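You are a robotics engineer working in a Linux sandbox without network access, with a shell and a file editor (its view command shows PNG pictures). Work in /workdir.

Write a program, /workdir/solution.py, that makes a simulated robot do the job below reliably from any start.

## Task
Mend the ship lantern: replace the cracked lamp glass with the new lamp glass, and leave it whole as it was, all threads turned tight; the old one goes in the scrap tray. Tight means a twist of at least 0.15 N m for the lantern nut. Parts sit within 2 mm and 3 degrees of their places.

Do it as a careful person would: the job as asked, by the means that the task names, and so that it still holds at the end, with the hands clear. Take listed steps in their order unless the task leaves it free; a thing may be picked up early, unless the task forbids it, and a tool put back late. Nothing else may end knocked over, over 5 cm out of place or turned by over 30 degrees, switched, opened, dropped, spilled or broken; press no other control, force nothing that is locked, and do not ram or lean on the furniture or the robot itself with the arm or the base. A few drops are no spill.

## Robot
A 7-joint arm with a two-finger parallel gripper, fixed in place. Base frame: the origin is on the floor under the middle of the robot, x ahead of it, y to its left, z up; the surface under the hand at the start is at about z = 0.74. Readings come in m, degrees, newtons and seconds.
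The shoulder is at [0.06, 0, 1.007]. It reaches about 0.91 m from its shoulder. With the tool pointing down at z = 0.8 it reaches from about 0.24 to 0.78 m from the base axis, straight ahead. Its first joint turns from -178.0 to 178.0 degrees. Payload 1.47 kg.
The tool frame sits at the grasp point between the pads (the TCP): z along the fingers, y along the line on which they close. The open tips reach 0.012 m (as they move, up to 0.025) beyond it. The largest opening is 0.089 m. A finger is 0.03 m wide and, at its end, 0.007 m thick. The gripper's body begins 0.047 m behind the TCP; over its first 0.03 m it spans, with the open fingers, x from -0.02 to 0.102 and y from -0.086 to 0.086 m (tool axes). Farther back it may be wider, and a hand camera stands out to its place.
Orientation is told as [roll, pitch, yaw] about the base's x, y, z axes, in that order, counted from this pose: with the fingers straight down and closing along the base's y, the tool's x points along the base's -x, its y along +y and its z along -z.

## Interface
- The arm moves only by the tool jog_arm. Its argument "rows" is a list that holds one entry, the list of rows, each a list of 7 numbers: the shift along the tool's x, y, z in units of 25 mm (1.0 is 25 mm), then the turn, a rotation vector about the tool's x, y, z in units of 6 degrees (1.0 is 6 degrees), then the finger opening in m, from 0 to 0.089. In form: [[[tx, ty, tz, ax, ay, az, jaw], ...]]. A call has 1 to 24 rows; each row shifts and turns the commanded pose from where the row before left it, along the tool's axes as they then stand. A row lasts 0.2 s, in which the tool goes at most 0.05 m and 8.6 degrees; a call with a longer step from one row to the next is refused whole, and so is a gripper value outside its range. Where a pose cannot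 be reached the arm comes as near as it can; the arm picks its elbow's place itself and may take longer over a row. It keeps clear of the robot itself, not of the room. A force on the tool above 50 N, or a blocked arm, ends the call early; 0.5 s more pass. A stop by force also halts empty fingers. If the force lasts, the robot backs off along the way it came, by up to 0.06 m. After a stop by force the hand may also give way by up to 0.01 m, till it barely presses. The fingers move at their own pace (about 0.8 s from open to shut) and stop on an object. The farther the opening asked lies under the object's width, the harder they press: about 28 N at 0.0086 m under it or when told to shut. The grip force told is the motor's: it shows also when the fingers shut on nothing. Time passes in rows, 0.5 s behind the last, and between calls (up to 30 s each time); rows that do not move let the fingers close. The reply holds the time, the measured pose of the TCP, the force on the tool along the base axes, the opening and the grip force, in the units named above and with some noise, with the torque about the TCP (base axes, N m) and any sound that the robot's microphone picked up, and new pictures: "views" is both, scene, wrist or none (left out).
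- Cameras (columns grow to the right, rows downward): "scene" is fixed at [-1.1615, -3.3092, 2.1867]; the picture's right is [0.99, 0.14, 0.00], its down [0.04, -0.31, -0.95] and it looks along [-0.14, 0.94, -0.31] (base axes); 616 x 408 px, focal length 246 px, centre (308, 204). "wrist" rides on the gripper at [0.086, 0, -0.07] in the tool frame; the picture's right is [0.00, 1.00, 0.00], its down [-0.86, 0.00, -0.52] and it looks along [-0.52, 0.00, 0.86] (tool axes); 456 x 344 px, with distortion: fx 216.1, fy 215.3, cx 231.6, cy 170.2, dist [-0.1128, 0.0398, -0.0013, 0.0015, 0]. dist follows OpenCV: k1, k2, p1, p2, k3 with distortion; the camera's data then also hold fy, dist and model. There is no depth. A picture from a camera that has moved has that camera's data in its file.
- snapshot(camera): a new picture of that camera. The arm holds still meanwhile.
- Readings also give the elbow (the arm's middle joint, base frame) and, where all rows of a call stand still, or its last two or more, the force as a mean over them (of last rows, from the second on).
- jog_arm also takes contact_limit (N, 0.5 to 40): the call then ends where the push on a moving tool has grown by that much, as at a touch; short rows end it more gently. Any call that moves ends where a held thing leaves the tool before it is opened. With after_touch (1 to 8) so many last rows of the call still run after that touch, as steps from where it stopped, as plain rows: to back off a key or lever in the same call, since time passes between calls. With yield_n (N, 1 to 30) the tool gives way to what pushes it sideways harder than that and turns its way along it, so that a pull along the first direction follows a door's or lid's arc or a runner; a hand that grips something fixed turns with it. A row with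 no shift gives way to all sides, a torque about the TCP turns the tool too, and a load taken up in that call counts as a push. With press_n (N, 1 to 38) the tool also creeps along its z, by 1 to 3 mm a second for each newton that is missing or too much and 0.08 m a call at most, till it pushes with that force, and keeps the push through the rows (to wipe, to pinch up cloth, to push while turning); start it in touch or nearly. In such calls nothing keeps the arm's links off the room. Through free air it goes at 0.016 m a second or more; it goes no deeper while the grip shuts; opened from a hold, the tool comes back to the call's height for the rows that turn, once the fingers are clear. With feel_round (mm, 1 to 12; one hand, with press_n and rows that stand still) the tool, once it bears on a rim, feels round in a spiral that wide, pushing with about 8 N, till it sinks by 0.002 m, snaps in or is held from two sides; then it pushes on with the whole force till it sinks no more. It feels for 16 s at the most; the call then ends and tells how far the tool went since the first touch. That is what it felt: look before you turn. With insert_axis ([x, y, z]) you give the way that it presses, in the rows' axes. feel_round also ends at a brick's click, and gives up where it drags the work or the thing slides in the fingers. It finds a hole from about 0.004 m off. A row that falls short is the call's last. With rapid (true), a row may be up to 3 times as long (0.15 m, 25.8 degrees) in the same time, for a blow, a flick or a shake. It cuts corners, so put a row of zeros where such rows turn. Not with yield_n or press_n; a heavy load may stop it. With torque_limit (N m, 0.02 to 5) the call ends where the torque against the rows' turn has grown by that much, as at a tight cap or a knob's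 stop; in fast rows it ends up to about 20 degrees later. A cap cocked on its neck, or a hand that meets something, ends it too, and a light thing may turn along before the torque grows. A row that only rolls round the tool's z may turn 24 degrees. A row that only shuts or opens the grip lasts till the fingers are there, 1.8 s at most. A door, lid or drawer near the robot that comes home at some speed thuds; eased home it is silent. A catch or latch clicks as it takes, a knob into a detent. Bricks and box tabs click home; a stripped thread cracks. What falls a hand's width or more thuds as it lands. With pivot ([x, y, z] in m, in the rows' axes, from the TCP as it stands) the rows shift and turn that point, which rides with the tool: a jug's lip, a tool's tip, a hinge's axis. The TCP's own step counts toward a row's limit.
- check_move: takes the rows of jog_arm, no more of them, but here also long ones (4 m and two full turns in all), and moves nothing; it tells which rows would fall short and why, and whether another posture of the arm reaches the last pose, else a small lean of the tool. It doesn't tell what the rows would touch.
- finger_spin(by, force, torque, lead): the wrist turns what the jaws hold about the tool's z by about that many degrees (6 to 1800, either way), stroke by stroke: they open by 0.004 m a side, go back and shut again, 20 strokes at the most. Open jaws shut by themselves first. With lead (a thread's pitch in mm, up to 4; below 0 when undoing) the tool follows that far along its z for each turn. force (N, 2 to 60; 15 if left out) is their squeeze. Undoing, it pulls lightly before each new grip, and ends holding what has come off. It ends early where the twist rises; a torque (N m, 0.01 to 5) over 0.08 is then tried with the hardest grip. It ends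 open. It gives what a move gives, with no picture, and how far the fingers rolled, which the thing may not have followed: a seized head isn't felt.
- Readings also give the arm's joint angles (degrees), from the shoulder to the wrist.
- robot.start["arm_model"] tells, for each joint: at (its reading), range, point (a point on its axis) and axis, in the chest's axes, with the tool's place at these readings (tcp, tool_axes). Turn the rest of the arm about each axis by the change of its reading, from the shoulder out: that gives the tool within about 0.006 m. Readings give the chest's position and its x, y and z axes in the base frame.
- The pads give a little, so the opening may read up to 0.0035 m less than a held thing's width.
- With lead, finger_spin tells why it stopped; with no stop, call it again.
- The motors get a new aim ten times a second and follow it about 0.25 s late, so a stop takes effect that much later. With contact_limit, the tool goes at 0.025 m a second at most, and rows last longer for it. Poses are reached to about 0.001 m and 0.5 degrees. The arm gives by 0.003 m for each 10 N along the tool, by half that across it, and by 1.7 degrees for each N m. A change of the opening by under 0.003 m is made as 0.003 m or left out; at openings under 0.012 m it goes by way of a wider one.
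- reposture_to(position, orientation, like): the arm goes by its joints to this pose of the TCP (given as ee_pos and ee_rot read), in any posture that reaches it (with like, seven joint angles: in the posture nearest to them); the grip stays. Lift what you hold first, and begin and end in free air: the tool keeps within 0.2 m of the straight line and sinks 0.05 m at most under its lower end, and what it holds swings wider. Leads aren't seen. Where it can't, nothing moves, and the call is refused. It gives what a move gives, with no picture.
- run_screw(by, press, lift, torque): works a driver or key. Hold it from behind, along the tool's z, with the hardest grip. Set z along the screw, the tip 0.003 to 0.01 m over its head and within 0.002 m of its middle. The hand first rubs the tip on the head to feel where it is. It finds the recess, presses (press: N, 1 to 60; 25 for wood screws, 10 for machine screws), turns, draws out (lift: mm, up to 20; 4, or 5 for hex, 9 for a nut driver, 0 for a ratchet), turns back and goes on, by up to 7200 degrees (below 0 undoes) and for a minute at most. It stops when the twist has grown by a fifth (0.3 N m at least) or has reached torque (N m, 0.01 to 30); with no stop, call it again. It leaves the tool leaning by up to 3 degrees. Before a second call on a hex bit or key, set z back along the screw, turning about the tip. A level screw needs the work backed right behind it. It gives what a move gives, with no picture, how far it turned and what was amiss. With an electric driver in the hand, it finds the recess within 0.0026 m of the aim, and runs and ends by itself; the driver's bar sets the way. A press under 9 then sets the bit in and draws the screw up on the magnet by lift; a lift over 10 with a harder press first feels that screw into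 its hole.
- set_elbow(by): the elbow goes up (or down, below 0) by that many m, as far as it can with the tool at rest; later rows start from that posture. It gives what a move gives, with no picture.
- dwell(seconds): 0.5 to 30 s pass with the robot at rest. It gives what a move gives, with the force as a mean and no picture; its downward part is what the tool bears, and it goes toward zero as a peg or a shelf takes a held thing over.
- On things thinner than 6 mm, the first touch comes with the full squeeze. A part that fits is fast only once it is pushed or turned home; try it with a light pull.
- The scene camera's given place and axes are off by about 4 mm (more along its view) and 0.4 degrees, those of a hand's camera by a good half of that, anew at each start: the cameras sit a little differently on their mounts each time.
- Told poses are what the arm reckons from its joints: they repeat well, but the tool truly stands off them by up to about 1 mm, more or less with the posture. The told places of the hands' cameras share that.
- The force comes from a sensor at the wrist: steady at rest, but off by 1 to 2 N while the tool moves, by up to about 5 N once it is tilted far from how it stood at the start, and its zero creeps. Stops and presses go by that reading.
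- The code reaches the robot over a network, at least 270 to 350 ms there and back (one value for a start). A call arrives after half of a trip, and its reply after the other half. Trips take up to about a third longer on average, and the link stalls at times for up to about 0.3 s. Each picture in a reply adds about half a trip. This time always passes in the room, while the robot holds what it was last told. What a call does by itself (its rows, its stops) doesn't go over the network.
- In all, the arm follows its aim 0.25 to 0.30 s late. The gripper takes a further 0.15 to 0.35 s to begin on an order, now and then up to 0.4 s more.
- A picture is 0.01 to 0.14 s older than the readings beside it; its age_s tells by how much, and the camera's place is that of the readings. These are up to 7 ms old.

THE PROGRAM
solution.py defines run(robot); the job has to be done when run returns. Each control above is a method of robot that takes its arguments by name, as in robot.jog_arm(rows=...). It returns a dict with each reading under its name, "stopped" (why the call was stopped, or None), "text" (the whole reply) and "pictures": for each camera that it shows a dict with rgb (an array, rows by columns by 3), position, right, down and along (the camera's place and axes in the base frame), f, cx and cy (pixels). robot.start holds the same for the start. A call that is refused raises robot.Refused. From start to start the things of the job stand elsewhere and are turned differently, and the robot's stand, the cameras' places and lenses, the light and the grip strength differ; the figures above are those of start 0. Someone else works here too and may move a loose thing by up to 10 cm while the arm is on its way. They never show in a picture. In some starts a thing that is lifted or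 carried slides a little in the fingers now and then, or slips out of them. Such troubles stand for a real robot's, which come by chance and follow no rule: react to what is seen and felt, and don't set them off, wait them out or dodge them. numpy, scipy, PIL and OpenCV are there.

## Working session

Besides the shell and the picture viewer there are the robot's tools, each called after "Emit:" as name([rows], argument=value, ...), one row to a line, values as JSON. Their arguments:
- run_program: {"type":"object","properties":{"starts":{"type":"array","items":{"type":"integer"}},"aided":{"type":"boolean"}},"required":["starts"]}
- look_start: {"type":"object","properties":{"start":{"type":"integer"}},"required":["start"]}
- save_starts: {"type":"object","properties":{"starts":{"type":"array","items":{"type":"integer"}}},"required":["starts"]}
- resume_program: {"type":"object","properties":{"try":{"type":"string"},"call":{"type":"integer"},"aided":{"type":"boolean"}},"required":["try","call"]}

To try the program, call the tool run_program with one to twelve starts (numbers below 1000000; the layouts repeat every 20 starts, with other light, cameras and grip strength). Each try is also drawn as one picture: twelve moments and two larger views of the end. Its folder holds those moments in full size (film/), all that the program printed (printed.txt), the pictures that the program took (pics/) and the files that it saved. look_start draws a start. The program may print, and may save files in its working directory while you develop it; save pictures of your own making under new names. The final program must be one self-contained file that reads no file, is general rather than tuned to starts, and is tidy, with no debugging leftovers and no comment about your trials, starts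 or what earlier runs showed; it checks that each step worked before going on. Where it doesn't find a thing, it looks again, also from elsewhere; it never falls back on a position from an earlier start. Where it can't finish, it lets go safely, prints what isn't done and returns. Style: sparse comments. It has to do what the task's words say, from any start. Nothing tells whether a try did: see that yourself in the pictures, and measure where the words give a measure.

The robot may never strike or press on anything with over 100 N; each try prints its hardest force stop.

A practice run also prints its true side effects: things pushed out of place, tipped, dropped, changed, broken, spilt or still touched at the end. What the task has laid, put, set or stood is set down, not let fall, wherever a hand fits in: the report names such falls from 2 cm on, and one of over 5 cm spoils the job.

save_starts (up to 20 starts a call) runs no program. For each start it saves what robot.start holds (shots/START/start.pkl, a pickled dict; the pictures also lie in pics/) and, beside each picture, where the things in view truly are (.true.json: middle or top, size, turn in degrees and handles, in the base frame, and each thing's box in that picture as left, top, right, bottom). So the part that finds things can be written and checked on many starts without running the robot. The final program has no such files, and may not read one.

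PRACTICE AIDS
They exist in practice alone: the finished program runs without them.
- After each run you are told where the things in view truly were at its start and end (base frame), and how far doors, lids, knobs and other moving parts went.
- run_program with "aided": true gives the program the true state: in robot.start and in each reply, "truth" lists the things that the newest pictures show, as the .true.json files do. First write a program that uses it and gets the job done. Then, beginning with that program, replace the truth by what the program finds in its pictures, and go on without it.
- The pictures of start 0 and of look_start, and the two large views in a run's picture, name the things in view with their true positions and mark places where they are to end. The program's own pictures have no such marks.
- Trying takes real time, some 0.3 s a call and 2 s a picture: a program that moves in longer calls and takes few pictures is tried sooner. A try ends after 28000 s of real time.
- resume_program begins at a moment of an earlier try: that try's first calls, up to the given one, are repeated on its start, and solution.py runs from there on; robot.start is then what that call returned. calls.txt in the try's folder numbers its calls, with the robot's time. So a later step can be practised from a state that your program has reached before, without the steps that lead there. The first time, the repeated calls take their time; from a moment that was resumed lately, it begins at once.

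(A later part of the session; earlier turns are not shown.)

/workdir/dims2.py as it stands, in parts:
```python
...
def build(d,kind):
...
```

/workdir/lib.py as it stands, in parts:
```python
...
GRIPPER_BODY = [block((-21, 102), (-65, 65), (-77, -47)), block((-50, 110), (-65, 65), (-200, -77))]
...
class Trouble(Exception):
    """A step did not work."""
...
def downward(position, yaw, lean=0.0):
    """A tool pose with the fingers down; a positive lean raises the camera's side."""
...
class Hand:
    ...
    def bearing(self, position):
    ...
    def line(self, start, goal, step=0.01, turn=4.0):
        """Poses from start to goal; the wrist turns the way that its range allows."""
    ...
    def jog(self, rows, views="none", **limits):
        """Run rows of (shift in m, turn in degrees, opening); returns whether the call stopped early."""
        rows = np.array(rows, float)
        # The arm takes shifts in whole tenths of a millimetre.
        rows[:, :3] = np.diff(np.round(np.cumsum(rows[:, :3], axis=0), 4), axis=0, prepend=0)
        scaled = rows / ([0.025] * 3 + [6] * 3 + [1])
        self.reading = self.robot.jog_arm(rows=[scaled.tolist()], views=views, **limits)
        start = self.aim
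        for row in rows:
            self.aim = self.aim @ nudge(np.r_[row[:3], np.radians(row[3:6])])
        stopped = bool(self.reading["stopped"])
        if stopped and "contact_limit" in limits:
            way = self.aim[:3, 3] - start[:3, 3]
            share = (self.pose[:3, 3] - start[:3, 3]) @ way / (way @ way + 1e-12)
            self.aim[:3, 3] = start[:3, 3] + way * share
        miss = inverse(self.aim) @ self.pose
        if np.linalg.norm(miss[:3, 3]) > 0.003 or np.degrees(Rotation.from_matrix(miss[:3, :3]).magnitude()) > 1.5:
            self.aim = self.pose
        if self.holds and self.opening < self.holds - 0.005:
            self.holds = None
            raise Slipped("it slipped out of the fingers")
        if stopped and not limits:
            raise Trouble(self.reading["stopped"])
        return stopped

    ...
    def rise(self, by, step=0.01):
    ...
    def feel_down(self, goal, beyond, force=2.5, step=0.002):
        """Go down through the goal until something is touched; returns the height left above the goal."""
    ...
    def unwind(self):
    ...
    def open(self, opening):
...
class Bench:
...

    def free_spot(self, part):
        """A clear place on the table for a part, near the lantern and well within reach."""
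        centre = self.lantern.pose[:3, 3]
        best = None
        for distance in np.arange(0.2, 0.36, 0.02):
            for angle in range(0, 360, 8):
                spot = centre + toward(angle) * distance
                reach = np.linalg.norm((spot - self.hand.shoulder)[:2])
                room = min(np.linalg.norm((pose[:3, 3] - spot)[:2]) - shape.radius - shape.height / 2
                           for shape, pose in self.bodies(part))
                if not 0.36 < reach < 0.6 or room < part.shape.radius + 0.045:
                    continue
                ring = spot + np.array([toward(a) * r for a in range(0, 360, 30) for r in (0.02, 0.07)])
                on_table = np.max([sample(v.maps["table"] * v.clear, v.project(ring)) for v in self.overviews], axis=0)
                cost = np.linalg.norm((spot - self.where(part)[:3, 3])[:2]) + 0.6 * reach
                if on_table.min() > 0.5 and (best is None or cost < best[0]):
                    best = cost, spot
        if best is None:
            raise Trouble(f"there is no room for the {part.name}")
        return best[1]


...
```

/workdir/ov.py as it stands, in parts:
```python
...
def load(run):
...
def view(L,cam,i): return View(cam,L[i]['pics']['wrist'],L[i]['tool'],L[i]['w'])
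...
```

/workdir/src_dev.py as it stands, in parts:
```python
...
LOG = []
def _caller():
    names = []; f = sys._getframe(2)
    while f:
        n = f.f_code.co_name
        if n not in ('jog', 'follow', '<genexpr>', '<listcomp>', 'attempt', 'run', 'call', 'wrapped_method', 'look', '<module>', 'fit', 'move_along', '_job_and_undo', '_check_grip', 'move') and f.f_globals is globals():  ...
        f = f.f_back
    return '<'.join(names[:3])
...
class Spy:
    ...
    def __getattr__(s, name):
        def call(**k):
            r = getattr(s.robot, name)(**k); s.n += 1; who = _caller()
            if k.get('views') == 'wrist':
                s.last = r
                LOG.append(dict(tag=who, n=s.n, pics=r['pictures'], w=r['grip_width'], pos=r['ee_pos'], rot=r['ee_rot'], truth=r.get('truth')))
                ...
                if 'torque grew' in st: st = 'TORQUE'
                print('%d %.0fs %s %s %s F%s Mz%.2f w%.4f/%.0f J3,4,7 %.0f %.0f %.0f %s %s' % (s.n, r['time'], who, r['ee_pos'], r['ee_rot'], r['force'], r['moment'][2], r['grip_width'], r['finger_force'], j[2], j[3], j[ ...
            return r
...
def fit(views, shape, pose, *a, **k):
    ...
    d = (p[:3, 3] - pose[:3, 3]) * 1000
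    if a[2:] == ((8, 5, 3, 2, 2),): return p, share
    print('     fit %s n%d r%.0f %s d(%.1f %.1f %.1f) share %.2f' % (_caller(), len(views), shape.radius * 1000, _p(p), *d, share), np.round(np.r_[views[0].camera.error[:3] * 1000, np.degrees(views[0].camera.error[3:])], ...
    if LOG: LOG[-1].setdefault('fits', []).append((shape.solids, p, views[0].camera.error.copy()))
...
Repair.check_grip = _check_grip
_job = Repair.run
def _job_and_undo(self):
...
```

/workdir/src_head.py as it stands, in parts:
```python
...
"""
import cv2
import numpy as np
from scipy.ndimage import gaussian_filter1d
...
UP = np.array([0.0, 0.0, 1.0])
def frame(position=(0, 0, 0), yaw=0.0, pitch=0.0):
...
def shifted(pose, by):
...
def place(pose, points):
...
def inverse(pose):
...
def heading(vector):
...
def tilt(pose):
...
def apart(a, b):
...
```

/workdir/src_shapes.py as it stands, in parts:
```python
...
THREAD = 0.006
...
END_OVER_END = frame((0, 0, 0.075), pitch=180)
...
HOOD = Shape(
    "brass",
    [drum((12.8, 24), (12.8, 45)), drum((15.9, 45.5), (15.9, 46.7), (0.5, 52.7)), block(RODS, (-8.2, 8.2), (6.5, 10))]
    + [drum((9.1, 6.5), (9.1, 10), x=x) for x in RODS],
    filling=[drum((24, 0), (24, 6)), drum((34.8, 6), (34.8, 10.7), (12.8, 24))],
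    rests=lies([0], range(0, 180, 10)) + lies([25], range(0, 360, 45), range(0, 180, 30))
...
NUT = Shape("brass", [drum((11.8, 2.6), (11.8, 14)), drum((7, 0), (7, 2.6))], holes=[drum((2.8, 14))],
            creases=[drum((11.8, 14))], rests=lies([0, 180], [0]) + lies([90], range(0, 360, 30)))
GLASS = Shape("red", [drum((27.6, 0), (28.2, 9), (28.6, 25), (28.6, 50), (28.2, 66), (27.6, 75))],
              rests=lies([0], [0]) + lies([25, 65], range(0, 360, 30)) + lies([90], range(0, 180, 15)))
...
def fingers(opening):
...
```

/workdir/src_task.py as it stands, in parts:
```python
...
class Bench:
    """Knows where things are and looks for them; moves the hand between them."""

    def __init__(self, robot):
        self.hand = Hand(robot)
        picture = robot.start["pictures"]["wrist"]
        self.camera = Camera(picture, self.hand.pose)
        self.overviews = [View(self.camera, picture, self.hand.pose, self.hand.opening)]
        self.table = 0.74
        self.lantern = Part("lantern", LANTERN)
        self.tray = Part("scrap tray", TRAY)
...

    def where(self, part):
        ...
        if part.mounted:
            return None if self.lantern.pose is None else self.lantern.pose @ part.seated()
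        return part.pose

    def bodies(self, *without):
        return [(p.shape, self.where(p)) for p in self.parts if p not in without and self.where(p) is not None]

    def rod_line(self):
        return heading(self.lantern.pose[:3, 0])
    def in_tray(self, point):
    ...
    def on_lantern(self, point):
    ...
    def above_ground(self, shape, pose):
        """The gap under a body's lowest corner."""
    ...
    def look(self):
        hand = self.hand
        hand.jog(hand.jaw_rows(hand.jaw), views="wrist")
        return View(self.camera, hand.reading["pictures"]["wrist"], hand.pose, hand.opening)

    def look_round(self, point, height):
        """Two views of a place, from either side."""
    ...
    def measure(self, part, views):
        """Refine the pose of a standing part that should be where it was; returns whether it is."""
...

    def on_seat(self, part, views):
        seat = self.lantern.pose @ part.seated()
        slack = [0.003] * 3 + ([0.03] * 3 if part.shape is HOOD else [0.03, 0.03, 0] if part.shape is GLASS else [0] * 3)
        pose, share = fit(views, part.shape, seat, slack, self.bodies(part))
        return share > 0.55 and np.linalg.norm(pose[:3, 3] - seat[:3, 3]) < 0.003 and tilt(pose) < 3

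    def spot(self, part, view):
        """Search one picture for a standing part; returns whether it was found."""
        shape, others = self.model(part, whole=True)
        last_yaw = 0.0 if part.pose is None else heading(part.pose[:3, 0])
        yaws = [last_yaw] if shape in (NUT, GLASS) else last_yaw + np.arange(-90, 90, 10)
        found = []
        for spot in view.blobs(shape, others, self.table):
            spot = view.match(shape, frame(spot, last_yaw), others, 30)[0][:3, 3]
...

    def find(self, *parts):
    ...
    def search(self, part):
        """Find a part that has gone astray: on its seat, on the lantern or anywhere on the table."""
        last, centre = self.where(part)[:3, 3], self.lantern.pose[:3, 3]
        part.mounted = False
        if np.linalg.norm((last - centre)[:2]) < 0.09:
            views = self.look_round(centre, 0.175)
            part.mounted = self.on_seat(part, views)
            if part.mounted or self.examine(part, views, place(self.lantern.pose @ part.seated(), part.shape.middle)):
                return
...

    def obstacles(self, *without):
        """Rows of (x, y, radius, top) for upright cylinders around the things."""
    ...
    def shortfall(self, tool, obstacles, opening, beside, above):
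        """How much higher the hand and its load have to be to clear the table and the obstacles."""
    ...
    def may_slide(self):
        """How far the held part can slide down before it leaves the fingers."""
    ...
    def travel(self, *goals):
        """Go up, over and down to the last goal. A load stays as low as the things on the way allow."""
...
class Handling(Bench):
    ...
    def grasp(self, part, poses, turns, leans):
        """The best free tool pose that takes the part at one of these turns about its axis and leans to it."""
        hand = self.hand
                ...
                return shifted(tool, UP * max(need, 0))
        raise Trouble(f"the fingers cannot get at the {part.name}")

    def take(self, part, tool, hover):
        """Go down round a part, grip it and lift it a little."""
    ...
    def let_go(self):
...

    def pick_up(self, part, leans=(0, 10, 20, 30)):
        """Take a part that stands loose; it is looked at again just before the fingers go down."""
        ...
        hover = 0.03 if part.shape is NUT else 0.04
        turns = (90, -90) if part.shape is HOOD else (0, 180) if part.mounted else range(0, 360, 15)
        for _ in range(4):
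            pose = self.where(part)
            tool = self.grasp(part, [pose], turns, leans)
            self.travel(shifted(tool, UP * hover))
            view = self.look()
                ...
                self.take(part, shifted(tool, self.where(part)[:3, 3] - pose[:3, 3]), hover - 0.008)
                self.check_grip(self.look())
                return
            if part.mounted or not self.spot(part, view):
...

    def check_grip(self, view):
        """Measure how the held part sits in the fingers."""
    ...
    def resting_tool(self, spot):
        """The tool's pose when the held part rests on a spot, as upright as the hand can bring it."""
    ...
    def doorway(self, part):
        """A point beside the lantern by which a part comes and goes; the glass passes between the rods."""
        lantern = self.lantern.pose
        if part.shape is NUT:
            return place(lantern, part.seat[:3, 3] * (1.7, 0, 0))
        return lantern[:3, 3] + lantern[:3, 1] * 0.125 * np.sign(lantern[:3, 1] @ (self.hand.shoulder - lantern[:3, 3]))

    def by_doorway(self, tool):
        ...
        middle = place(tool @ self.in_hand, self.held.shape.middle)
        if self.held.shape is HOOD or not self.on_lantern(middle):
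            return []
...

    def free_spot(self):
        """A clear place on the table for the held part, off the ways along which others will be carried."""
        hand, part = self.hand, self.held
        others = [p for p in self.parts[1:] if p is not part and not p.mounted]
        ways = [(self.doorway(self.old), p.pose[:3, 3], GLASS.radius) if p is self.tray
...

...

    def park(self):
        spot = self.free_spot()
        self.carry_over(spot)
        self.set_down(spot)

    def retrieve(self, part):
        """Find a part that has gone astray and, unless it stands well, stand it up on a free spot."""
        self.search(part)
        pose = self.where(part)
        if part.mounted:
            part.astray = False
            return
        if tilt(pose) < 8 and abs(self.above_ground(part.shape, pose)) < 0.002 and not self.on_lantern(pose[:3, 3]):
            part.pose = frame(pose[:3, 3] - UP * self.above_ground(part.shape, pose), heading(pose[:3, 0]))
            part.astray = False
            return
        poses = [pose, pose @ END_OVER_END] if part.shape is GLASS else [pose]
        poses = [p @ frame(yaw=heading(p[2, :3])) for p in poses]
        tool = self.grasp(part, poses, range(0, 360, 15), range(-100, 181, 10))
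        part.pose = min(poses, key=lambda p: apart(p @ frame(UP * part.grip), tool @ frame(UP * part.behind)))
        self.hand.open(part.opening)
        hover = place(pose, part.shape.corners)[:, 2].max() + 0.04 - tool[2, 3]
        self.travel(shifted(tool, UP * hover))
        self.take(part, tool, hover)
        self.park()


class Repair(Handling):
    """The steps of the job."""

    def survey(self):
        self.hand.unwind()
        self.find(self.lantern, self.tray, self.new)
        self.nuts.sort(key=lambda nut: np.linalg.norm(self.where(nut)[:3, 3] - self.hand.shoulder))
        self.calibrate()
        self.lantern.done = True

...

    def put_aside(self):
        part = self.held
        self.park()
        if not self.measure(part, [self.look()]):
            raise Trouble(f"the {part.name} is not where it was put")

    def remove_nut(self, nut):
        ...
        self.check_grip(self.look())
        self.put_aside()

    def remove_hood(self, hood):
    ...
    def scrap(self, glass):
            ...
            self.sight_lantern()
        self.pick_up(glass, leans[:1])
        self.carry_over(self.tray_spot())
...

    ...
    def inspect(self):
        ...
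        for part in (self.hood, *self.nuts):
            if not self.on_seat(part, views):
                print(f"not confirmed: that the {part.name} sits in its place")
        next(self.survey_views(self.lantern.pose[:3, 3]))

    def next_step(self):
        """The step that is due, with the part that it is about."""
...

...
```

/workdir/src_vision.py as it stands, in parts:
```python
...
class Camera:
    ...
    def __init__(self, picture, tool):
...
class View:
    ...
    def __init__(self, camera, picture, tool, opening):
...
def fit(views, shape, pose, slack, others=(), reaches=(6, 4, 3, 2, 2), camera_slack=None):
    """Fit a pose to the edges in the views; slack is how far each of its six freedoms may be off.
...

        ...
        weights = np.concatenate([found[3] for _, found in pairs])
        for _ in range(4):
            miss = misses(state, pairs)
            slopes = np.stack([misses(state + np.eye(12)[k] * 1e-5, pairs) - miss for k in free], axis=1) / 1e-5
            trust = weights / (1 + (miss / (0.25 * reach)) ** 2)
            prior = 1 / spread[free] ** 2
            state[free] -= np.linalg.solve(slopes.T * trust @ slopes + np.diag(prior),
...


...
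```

```bash
cd /workdir && grep -h "rest<unscrew" runs/01[56]*/log.txt | sed 's/.*F\[\([^]]*\)\].*/\1/' | awk -F, '{printf "%s ", $3} END {print ""}'; python3 - <<'E'
s=open('/workdir/src_task.py').read()
def rep(a,b):
    global s
    assert s.count(a)==1,(s.count(a),a)
    s=s.replace(a,b)
old=s[s.index("    def on_seat("):s.index("    def spot(")]
rep(old,'''    def on_seat(self, part, views):
        """Whether a part is in its place on the lantern; a nut may be anywhere on its thread."""
        slack = [0.003] * 3 + [0.03 * (part.shape is not NUT)] * 2 + [0.03 * (part.shape is HOOD)]
        seat, play = self.lantern.pose @ part.seat, THREAD * (part.shape is NUT)
        pose, share = max((fit(views, part.shape, shifted(seat, UP * up), slack, self.bodies(part))
                           for up in np.arange(0, play + 0.001, 0.003)), key=lambda found: found[1])
        above = pose[2, 3] - seat[2, 3]
        if share < 0.55 or apart(pose, seat) > 0.0025 or tilt(pose) > 3 or not -0.003 < above < play + 0.003:
            return False
        part.above_seat = np.clip(above, 0, play)
        return True

''')
rep('''            views = self.look_round(centre, 0.175)
''','''            views = self.look_round(centre, 0.175)
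            self.measure(self.lantern, views)
''')
rep('''        last, centre = self.where(part)[:3, 3], self.lantern.pose[:3, 3]
        part.mounted = False
''','''        part.pose, part.mounted = self.where(part), False
        last, centre = part.pose[:3, 3], self.lantern.pose[:3, 3]
''')
rep('''        """The best free tool pose that takes the part at one of these turns about its axis and leans to it."""''',
'''        """The best free tool pose, if any, that takes the part at one of these turns about its axis and leans to it."""''')
rep('''        raise Trouble(f"the fingers cannot get at the {part.name}")

    def take(''','''        return None

    def usual_grasp(self, part, leans=(0, 10, 20, 30)):
        turns = (90, -90) if part.shape is HOOD else (0, 180) if part.mounted else range(0, 360, 15)
        return self.grasp(part, [self.where(part)], turns, leans)

    def take(''')
rep('''    def pick_up(self, part, leans=(0, 10, 20, 30)):''','''    def pick_up(self, part, **limits):''')
rep('''        turns = (90, -90) if part.shape is HOOD else (0, 180) if part.mounted else range(0, 360, 15)
        for _ in range(4):
            pose = self.where(part)
            tool = self.grasp(part, [pose], turns, leans)
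''','''        for _ in range(4):
            pose, tool = self.where(part), self.usual_grasp(part, **limits)
            if tool is None:
                raise Trouble(f"the fingers cannot get at the {part.name}")
''')
rep("self.pick_up(glass, leans[:1])","self.pick_up(glass, leans=leans[:3])")
old=s[s.index("    def retrieve("):s.index("class Repair(")]
rep(old,'''    def retrieve(self, part):
        """Find a part that has gone astray and, unless it stands well, stand it up on a free spot."""
        self.search(part)
        if part.mounted or self.stands_well(part):
            part.astray = False
            return
        poses = [part.pose, part.pose @ END_OVER_END] if part.shape is GLASS else [part.pose]
        poses = [pose @ frame(yaw=heading(pose[2, :3])) for pose in poses]
        tool = self.grasp(part, poses, range(0, 360, 15), range(-100, 181, 10))
        if tool is None and part is self.old and self.in_tray(place(part.pose, GLASS.middle)):
            part.astray, part.done = False, True
            return
        if tool is None:
            raise Trouble(f"the fingers cannot get at the {part.name}")
        part.pose = min(poses, key=lambda pose: np.linalg.norm(place(pose, UP * part.grip) - tool[:3, 3]))
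        self.hand.open(part.opening)
        hover = place(part.pose, part.shape.corners)[:, 2].max() + 0.04 - tool[2, 3]
        self.travel(shifted(tool, UP * hover))
        self.take(part, tool, hover)
        self.park()

    def stands_well(self, part):
        gap = self.above_ground(part.shape, part.pose)
        if tilt(part.pose) > 8 or abs(gap) > 0.002 or self.on_lantern(part.pose[:3, 3]):
            return False
        level = frame(part.pose[:3, 3], heading(part.pose[:3, 0]))
        part.pose = shifted(level, -UP * self.above_ground(part.shape, level))
        return self.usual_grasp(part) is not None


''')
old=s[s.index("    def next_step("):]
rep(old,'''    def get_clear(self, part):
        hand = self.hand
        if not self.held:
            hand.open(min(max(hand.opening + 0.014, part.opening), 0.089))
        hand.rise(0.02 if self.held else 0.04)
        self.stuck_at = None

    def next_step(self):
        """The step that is due, with the part that it is about."""
        if self.stuck_at:
            return self.get_clear, self.stuck_at
        if self.held:
            return self.park, self.held
        if not self.lantern.done:
            return self.survey, self.lantern
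        steps = [(self.retrieve, part) for part in self.parts if part.astray]
        if not self.old.done:
            steps += [(self.remove_nut, nut) for nut in self.nuts if nut.mounted]
            steps += [(self.remove_hood, self.hood)] * self.hood.mounted + [(self.scrap, self.old)]
        fittings = [(self.fit_glass, self.new), (self.fit_hood, self.hood)] + [(self.fit_nut, nut) for nut in self.nuts]
        steps += [(step, part) for step, part in fittings if not part.done]
        return steps[0] if steps else None

    def note(self, part, trouble):
        """After a trouble the hand gets clear, and the part is looked for before the job goes on."""
        if self.held and isinstance(trouble, Slipped):
            self.held.pose, self.held = self.where(self.held), None
        self.stuck_at, part.astray = part, part is not self.lantern

    def work(self):
        troubles = []
        for _ in range(60):
            due = self.next_step()
            if not due:
                return self.inspect()
            step, part = due
            try:
                step(part)
            except Trouble as trouble:
                self.note(part, trouble)
                troubles.append(str(trouble))
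                if troubles.count(str(trouble)) > (8 if isinstance(trouble, Slipped) else 3):
                    raise
                print(f"{trouble}; trying again")
        raise Trouble("too much went wrong")

    def give_up(self):
        """Put down what is held and take the hand away."""
        hand = self.hand
        with suppress(Trouble):
            if self.held:
                self.park(self.held)
        with suppress(Trouble):
            if self.held and hand.holds:
                hand.feel_down(shifted(hand.aim, UP * (self.table - hand.aim[2, 3])), 0)
        with suppress(Trouble):
            hand.open(min(hand.opening + 0.014, 0.089))
            hand.rise(0.06)

    def left_undone(self):
        tasks = [(self.old, "the cracked glass is not in the tray"), (self.new, "the new glass is not fitted"),
                 (self.hood, "the hood is not refitted"), *((nut, "a nut is not tightened") for nut in self.nuts)]
        return [text for part, text in tasks if not part.done]


def run(robot):
    repair = Repair(robot)
    try:
        repair.work()
    except Trouble as trouble:
        repair.give_up()
        print(f"stopped because {trouble}. Not done: {'; '.join(repair.left_undone()) or 'the last check'}")
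''')
rep('''    def park(self):
        spot = self.free_spot()
''','''    def park(self, part):
        spot = self.free_spot(part)
''')
rep('''    def free_spot(self):''','''    def free_spot(self, part):''')
rep('''        hand, part = self.hand, self.held
        others = [p''','''        hand = self.hand
        others = [p''')
rep('''        self.take(part, tool, hover)
        self.park()''','''        self.take(part, tool, hover)
        self.park(part)''')
rep('''    def put_aside(self):
        part = self.held
        self.park()
''','''    def put_aside(self, part):
        self.park(part)
''')
rep('''        self.check_grip(self.look())
        self.put_aside()''','''        self.check_grip(self.look())
        self.put_aside(nut)''')
rep('''        self.put_aside()''','''        self.put_aside(hood)''')
rep('''    def survey(self):
        self.hand.unwind()
        self.find(self.lantern, self.tray, self.new)''','''    def __init__(self, robot):
        super().__init__(robot)
        self.stuck_at = None

    def survey(self, lantern):
        self.hand.unwind()
        self.find(lantern, self.tray, self.new)''')
rep("        self.lantern.done = True","        lantern.done = True")
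rep('''            if not self.on_seat(part, views):
                print(''','''            if not self.on_seat(part, views) or part.above_seat > 0.002:
                print(''')
open('/workdir/src_task.py','w').write(s)

s=open('/workdir/src_head.py').read()
rep("import cv2\n","from contextlib import suppress\n\nimport cv2\n")
open('/workdir/src_head.py','w').write(s)
s=open('/workdir/src_hand.py').read()
rep('''        self.reading = self.robot.jog_arm(rows=[scaled.tolist()], views=views, **limits)
''','''        try:
            self.reading = self.robot.jog_arm(rows=[scaled.tolist()], views=views, **limits)
        except self.robot.Refused as refusal:
            raise Trouble(f"a move was refused ({refusal})") from refusal
''')
rep("        for _ in range(4):\n            stopped","        for _ in range(10):\n            stopped")
open('/workdir/src_hand.py','w').write(s)

s=open('/workdir/src_dev.py').read()
rep("""            r = getattr(s.robot, name)(**k); s.n += 1; who = _caller()
""","""            dropped = name == 'jog_arm' and _maybe_drop(s, k)
            r = getattr(s.robot, name)(**k); s.n += 1; who = _caller()
            if dropped and not r['stopped']: r['stopped'] = 'emulated drop'
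            if 'left the tool' in (r['stopped'] or '') and not dropped: print('REAL SLIP', JOB[0].held and JOB[0].held.name, 'call', s.n)
""")
rep("J3,4,7 %.0f %.0f %.0f %s %s'","J%s %s %s'")
rep("j[2], j[3], j[6], st,","[round(a) for a in j], st,")
rep("    if a[2:] == ((8, 5, 3, 2, 2),): return p, share\n","    if a[2:] in (((8, 5, 3, 2, 2),), ((8, 6, 4, 3, 2, 2),)): return p, share\n")
rep("'_job_and_undo', '_check_grip',","'work', '_work', '_examine', '_touch', '_check_grip',")
s=s[:s.index("_job = Repair.run")]+'''
JOB = []; DROPS = []
DROP_RATE, MAX_DROPS = 0.0, 4
RNG = np.random.default_rng()
def _maybe_drop(spy, k):
    job = JOB[0]; rows = k['rows'][0]
    if not (job.held and job.hand.holds) or len(k) > 2 or len(rows) < 4 or len(DROPS) >= MAX_DROPS or job.held.astray: return False
    hits = np.flatnonzero(RNG.random(len(rows)) < DROP_RATE)
    if not len(hits): return False
    n = min(hits[0], 18); rows = [list(r) for r in (rows + [[0] * 6 + rows[-1][6:]] * 6)[:n + 6]]
    for r in rows[n:n + 3]: r[6] = job.held.width + 0.006
    rows[-1][:6] = [0] * 6
    k['rows'] = [rows]; DROPS.append(1); print('DROP', job.held.name, 'call', spy.n + 1)
    return True
_ex = Bench.examine
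def _examine(self, part, views, near):
    ok = _ex(self, part, views, near); key = part.name.split()[0]
    if ok: LOG[-1].setdefault('fits', []).append((part.shape.solids, part.pose, self.camera.error.copy())); LOG[-2].setdefault('fits', []).append(LOG[-1]['fits'][-1])
    LOG[-1]['examine'] = dict(name=part.name, near=near, error=self.camera.error.copy(), table=self.table, state=[(p.pose, p.mounted, p.above_seat) for p in self.parts], me=self.parts.index(part))
    mid = place(part.pose, part.shape.middle) if ok else near
    true = [t for l in LOG[-2:] for t in l.get('truth') or [] if key in t['name']]
    t = min(true, key=lambda t: np.linalg.norm(np.array(t['centre']) - mid), default=None)
    print('EXAM pic', len(LOG) - 1, part.name, (np.round(mid, 3), round(tilt(part.pose))) if ok else 'no', 'true', t and (t['centre'], t.get('tilt')))
    return ok
Bench.examine = _examine
_tc = Repair.touch
def _touch(self, point):
    left = _tc(self, point); print('     touch %.1f' % (left * 1000)); return left
Repair.touch = _touch
_wk = Repair.work
def _work(self):
    JOB.append(self)
    if SCENARIO: return SCENARIO(self)
    _wk(self)
    print('JOB DONE at', self.hand.reading['time'])
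Repair.work = _work
SCENARIO = None
_run = run
def run(robot):
    out = sys.stdout; sys.stdout = open('log.txt', 'w')
    try:
        _run(Spy(robot))
    except Exception:
        traceback.print_exc(file=sys.stdout)
    finally:
        sys.stdout.close(); sys.stdout = out
        pickle.dump(LOG, open('log.pkl', 'wb'))
        for l in open('log.txt'):
            if l.strip() and not l[0].isdigit() and not l.startswith('     '): print(l.rstrip()[:150])
'''
open('/workdir/src_dev.py','w').write(s)
E
cat > build.sh <<'E'
#!/bin/bash
# build.sh [dev [extra.py]]
cd /workdir
cat src_head.py src_shapes.py src_vision.py src_hand.py src_task.py > lib.py
cp lib.py solution.py
[ "$1" = dev ] && cat src_dev.py $2 >> solution.py
python3 -c "import ast;ast.parse(open('solution.py').read())"
E
./build.sh dev
cat > t_p.py <<'E'
# offline: parking spots & grasps on the saved layouts
from ov import *
import json,time
class R: pass
im=np.full((1000,1500,3),255,np.uint8)
for k,n in enumerate((3,5,9,12,18,0)):
    r=R(); r.start=pickle.load(open(f'shots/{n}/start.pkl','rb')); b=Repair(r)
    run=[d for d in (f'015_start{n}',f'016_start{n}','016_start20') if __import__('os').path.exists('runs/'+d)][0]
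    L,cam=load(run); T={t['name']:t for l in L[:2] for t in l['truth']}
    b.overviews=[view(L,cam,0),view(L,cam,1)]
    P=lambda t:frame(list((t.get('centre') or t.get('top'))[:2])+[.74],t['yaw'])
    b.lantern.pose=P(T['ship lantern']); b.tray.pose=P(T['scrap tray']); b.new.pose=P(T['new lamp glass'])
    b.nuts.sort(key=lambda nut: np.linalg.norm(b.where(nut)[:3, 3] - b.hand.shoulder))
    px=lambda p:(int(250+500*(k%3)-(p[1]+0.45)*650),int(250+500*(k//3)-(p[0]-0.4)*650))
    for part in (*b.nuts,b.hood):
        t=time.time(); pose=b.where(part); tool=downward(pose[:3,3]+UP*(part.grip+part.behind),b.rod_line()+90)
        b.held=part; b.in_hand=inverse(tool)@pose; part.mounted=False
        s=b.free_spot(part); part.pose=b.resting_tool(s)@b.in_hand; b.held=None
        print(n,part.name,np.round(s,3),round(np.linalg.norm((s-b.hand.shoulder)[:2]),2),round(time.time()-t,1),b.usual_grasp(part) is not None)
    for p in b.parts:
        for so in p.shape.solids: cv2.polylines(im,[cv2.convexHull(np.int32([px(q) for q in place(b.where(p),so)]))],True,(0,0,0))
        if not p.mounted and p is not b.lantern: cv2.line(im,px(b.doorway(b.old if p is b.tray else p)),px(p.pose[:3,3]),(0,0,255))
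    cv2.circle(im,px(b.hand.shoulder),5,(255,0,0),-1)
cv2.imwrite('my/a.png',im)
E
python3 t_p.py
```

```text
 -0.1  -0.7  0.5  -1.0  -0.1  -0.4  -0.1  -0.9  0.1  -0.7  0.2  -0.5  0.2  -0.5  0.1  -0.4  0.2  -0.8  0.1  -0.4  0.0  -0.7  0.0  -0.3  0.1  -0.2  0.5  -0.3  0.3  -0.4  0.6  -0.3  0.1  -0.5  0.0  -0.4  0.2  -0.7  -0.1  -0.8  0.7  -0.1  0.6  0.1  -0.3  -0.9  -0.5  -0.5  0.8  -0.2  0.1  -0.4  0.6  -0.6  0.4  -0.7  -0.2  -1.0  -0.3  -1.0  0.1  -0.9  0.3  -1.0  0.3  0.1  0.4  0.3  0.0  -0.6  0.0  -0.7  0.4  -0.7  -0.1  -0.4  0.0  -0.7  -0.2  -0.5  0.4  -0.5  1.1  -0.6  -0.1  -0.3  0.2  -0.5  -0.1  -0.5  0.3  -0.3 
3 nut [ 0.415 -0.365  0.74 ] 0.51 0.1 True
3 nut [ 0.287 -0.43   0.74 ] 0.49 0.1 True
3 hood [ 0.098 -0.6    0.74 ] 0.6 0.1 True
5 nut [ 0.234 -0.526  0.74 ] 0.55 0.1 True
5 nut [ 0.362 -0.359  0.74 ] 0.47 0.1 True
5 hood [ 0.237 -0.394  0.74 ] 0.43 0.0 True
9 nut [ 0.244 -0.548  0.74 ] 0.58 0.1 True
9 nut [ 0.4   -0.348  0.74 ] 0.49 0.1 True
9 hood [ 0.245 -0.406  0.74 ] 0.45 0.0 True
12 nut [ 0.424 -0.332  0.74 ] 0.49 0.1 True
12 nut [ 0.347 -0.378  0.74 ] 0.47 0.1 True
12 hood [ 0.205 -0.411  0.74 ] 0.44 0.0 True
18 nut [ 0.273 -0.445  0.74 ] 0.49 0.1 True
18 nut [ 0.423 -0.326  0.74 ] 0.49 0.1 True
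18 hood [ 0.281 -0.318  0.74 ] 0.39 0.0 True
0 nut [ 0.39 -0.32  0.74] 0.46 0.1 True
0 nut [ 0.223 -0.477  0.74 ] 0.5 0.1 True
0 hood [ 0.239 -0.346  0.74 ] 0.39 0.0 True
```

View /workdir/my/a.png

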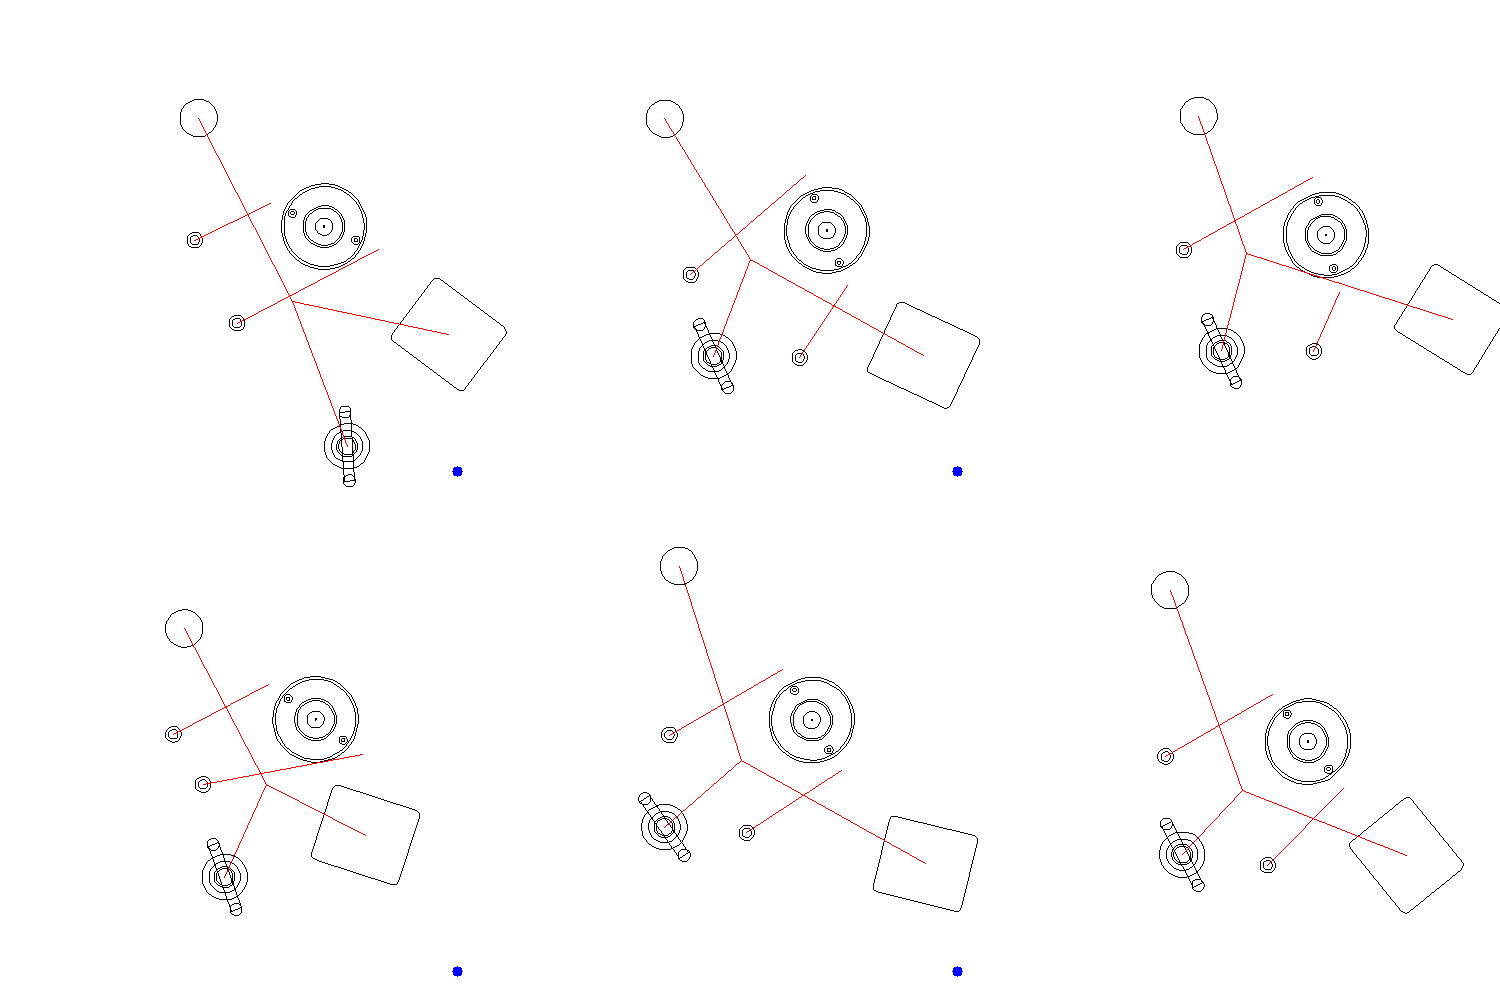

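```bash
cd /workdir && python3 - <<'E'
s=open('/workdir/src_task.py').read()
def rep(a,b):
    global s
    assert s.count(a)==1,(s.count(a),a)
    s=s.replace(a,b)
rep('''        if part.shape is NUT:
            return place(lantern, part.seat[:3, 3] * (1.7, 0, 0))''','''        if part.shape is not GLASS:
            return place(lantern, part.seat[:3, 3] * (1.7, 0, 0))''')
rep("if self.held.shape is HOOD or not self.on_lantern(middle):","if not self.on_lantern(middle):")
open('/workdir/src_task.py','w').write(s)
E
cat > sc_tip.py <<'E'

def _settle(job, part):
    job.stuck_at = None; part.astray = True; fails = 0
    for _ in range(9):
        if not (part.astray or job.held or job.stuck_at): break
        step, p = job.next_step()
        try: step(p)
        except Trouble as t:
            print('  trouble', t, 'call', job.hand.robot.n); job.note(p, t); fails += 1
            if fails > 2: break
    print('  SETTLED' if not part.astray else '  FAILED', part.name, job.hand.reading['time'])
    if part.astray: raise Trouble('scenario')
def _tip(job, part, flip=False):
    hand = job.hand
    for rounds in range(2 if flip else 1):
        if rounds == 0: job.pick_up(part, leans=(-30,) if part.shape is not NUT else (-20,))
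        else:
            job.search(part); c = place(part.pose, UP * part.grip)
            if abs(tilt(part.pose) - 90) > 20: return
            fake = part.pose @ frame(UP * 2 * part.grip, pitch=180); fake = fake @ frame(yaw=heading(fake[2, :3])); part.pose = fake
            tool = job.grasp(part, [fake], range(0, 360, 15), range(-100, 181, 10)); hand.open(part.opening)
            job.travel(shifted(tool, UP * 0.04)); job.take(part, tool, 0.04); job.park(part); return
        spot = job.free_spot(part); yaw = hand.bearing(spot) + 180 + RNG.uniform(-110, 110)
        tool = downward((0, 0, 0), yaw, 60)
        corners = np.concatenate([place(job.in_hand, part.shape.corners), *fingers(part.width), *GRIPPER_BODY])
        tool = shifted(tool, spot - (0, 0, place(tool, corners)[:, 2].min()))
        tool = shifted(tool, UP * max(0, job.shortfall(tool, job.obstacles(), part.opening, 0.01, 0.002) - job.may_slide() - 0.005))
        print('TIP', part.name, 'flip' * flip, 'call', hand.robot.n)
        job.travel(shifted(tool, UP * 0.035)); hand.feel_down(tool, 0); job.let_go(); hand.rise(0.06)
def SCENARIO(job):
    job.survey(job.lantern); kind = RNG.choice(KINDS)
    if kind == 'glass':
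        for _ in range(4): _tip(job, job.new); _settle(job, job.new)
    if kind == 'nut':
        job.remove_nut(job.nuts[0])
        for flip in (False, True, False): _tip(job, job.nuts[0], flip); _settle(job, job.nuts[0])
    if kind == 'hood':
        job.remove_nut(job.nuts[0]); job.remove_nut(job.nuts[1]); job.remove_hood(job.hood)
        for _ in range(2): _tip(job, job.hood); _settle(job, job.hood)
KINDS = ['glass', 'glass', 'nut', 'nut', 'hood']
E
./build.sh dev sc_tip.py
```

```text
(no output)
```

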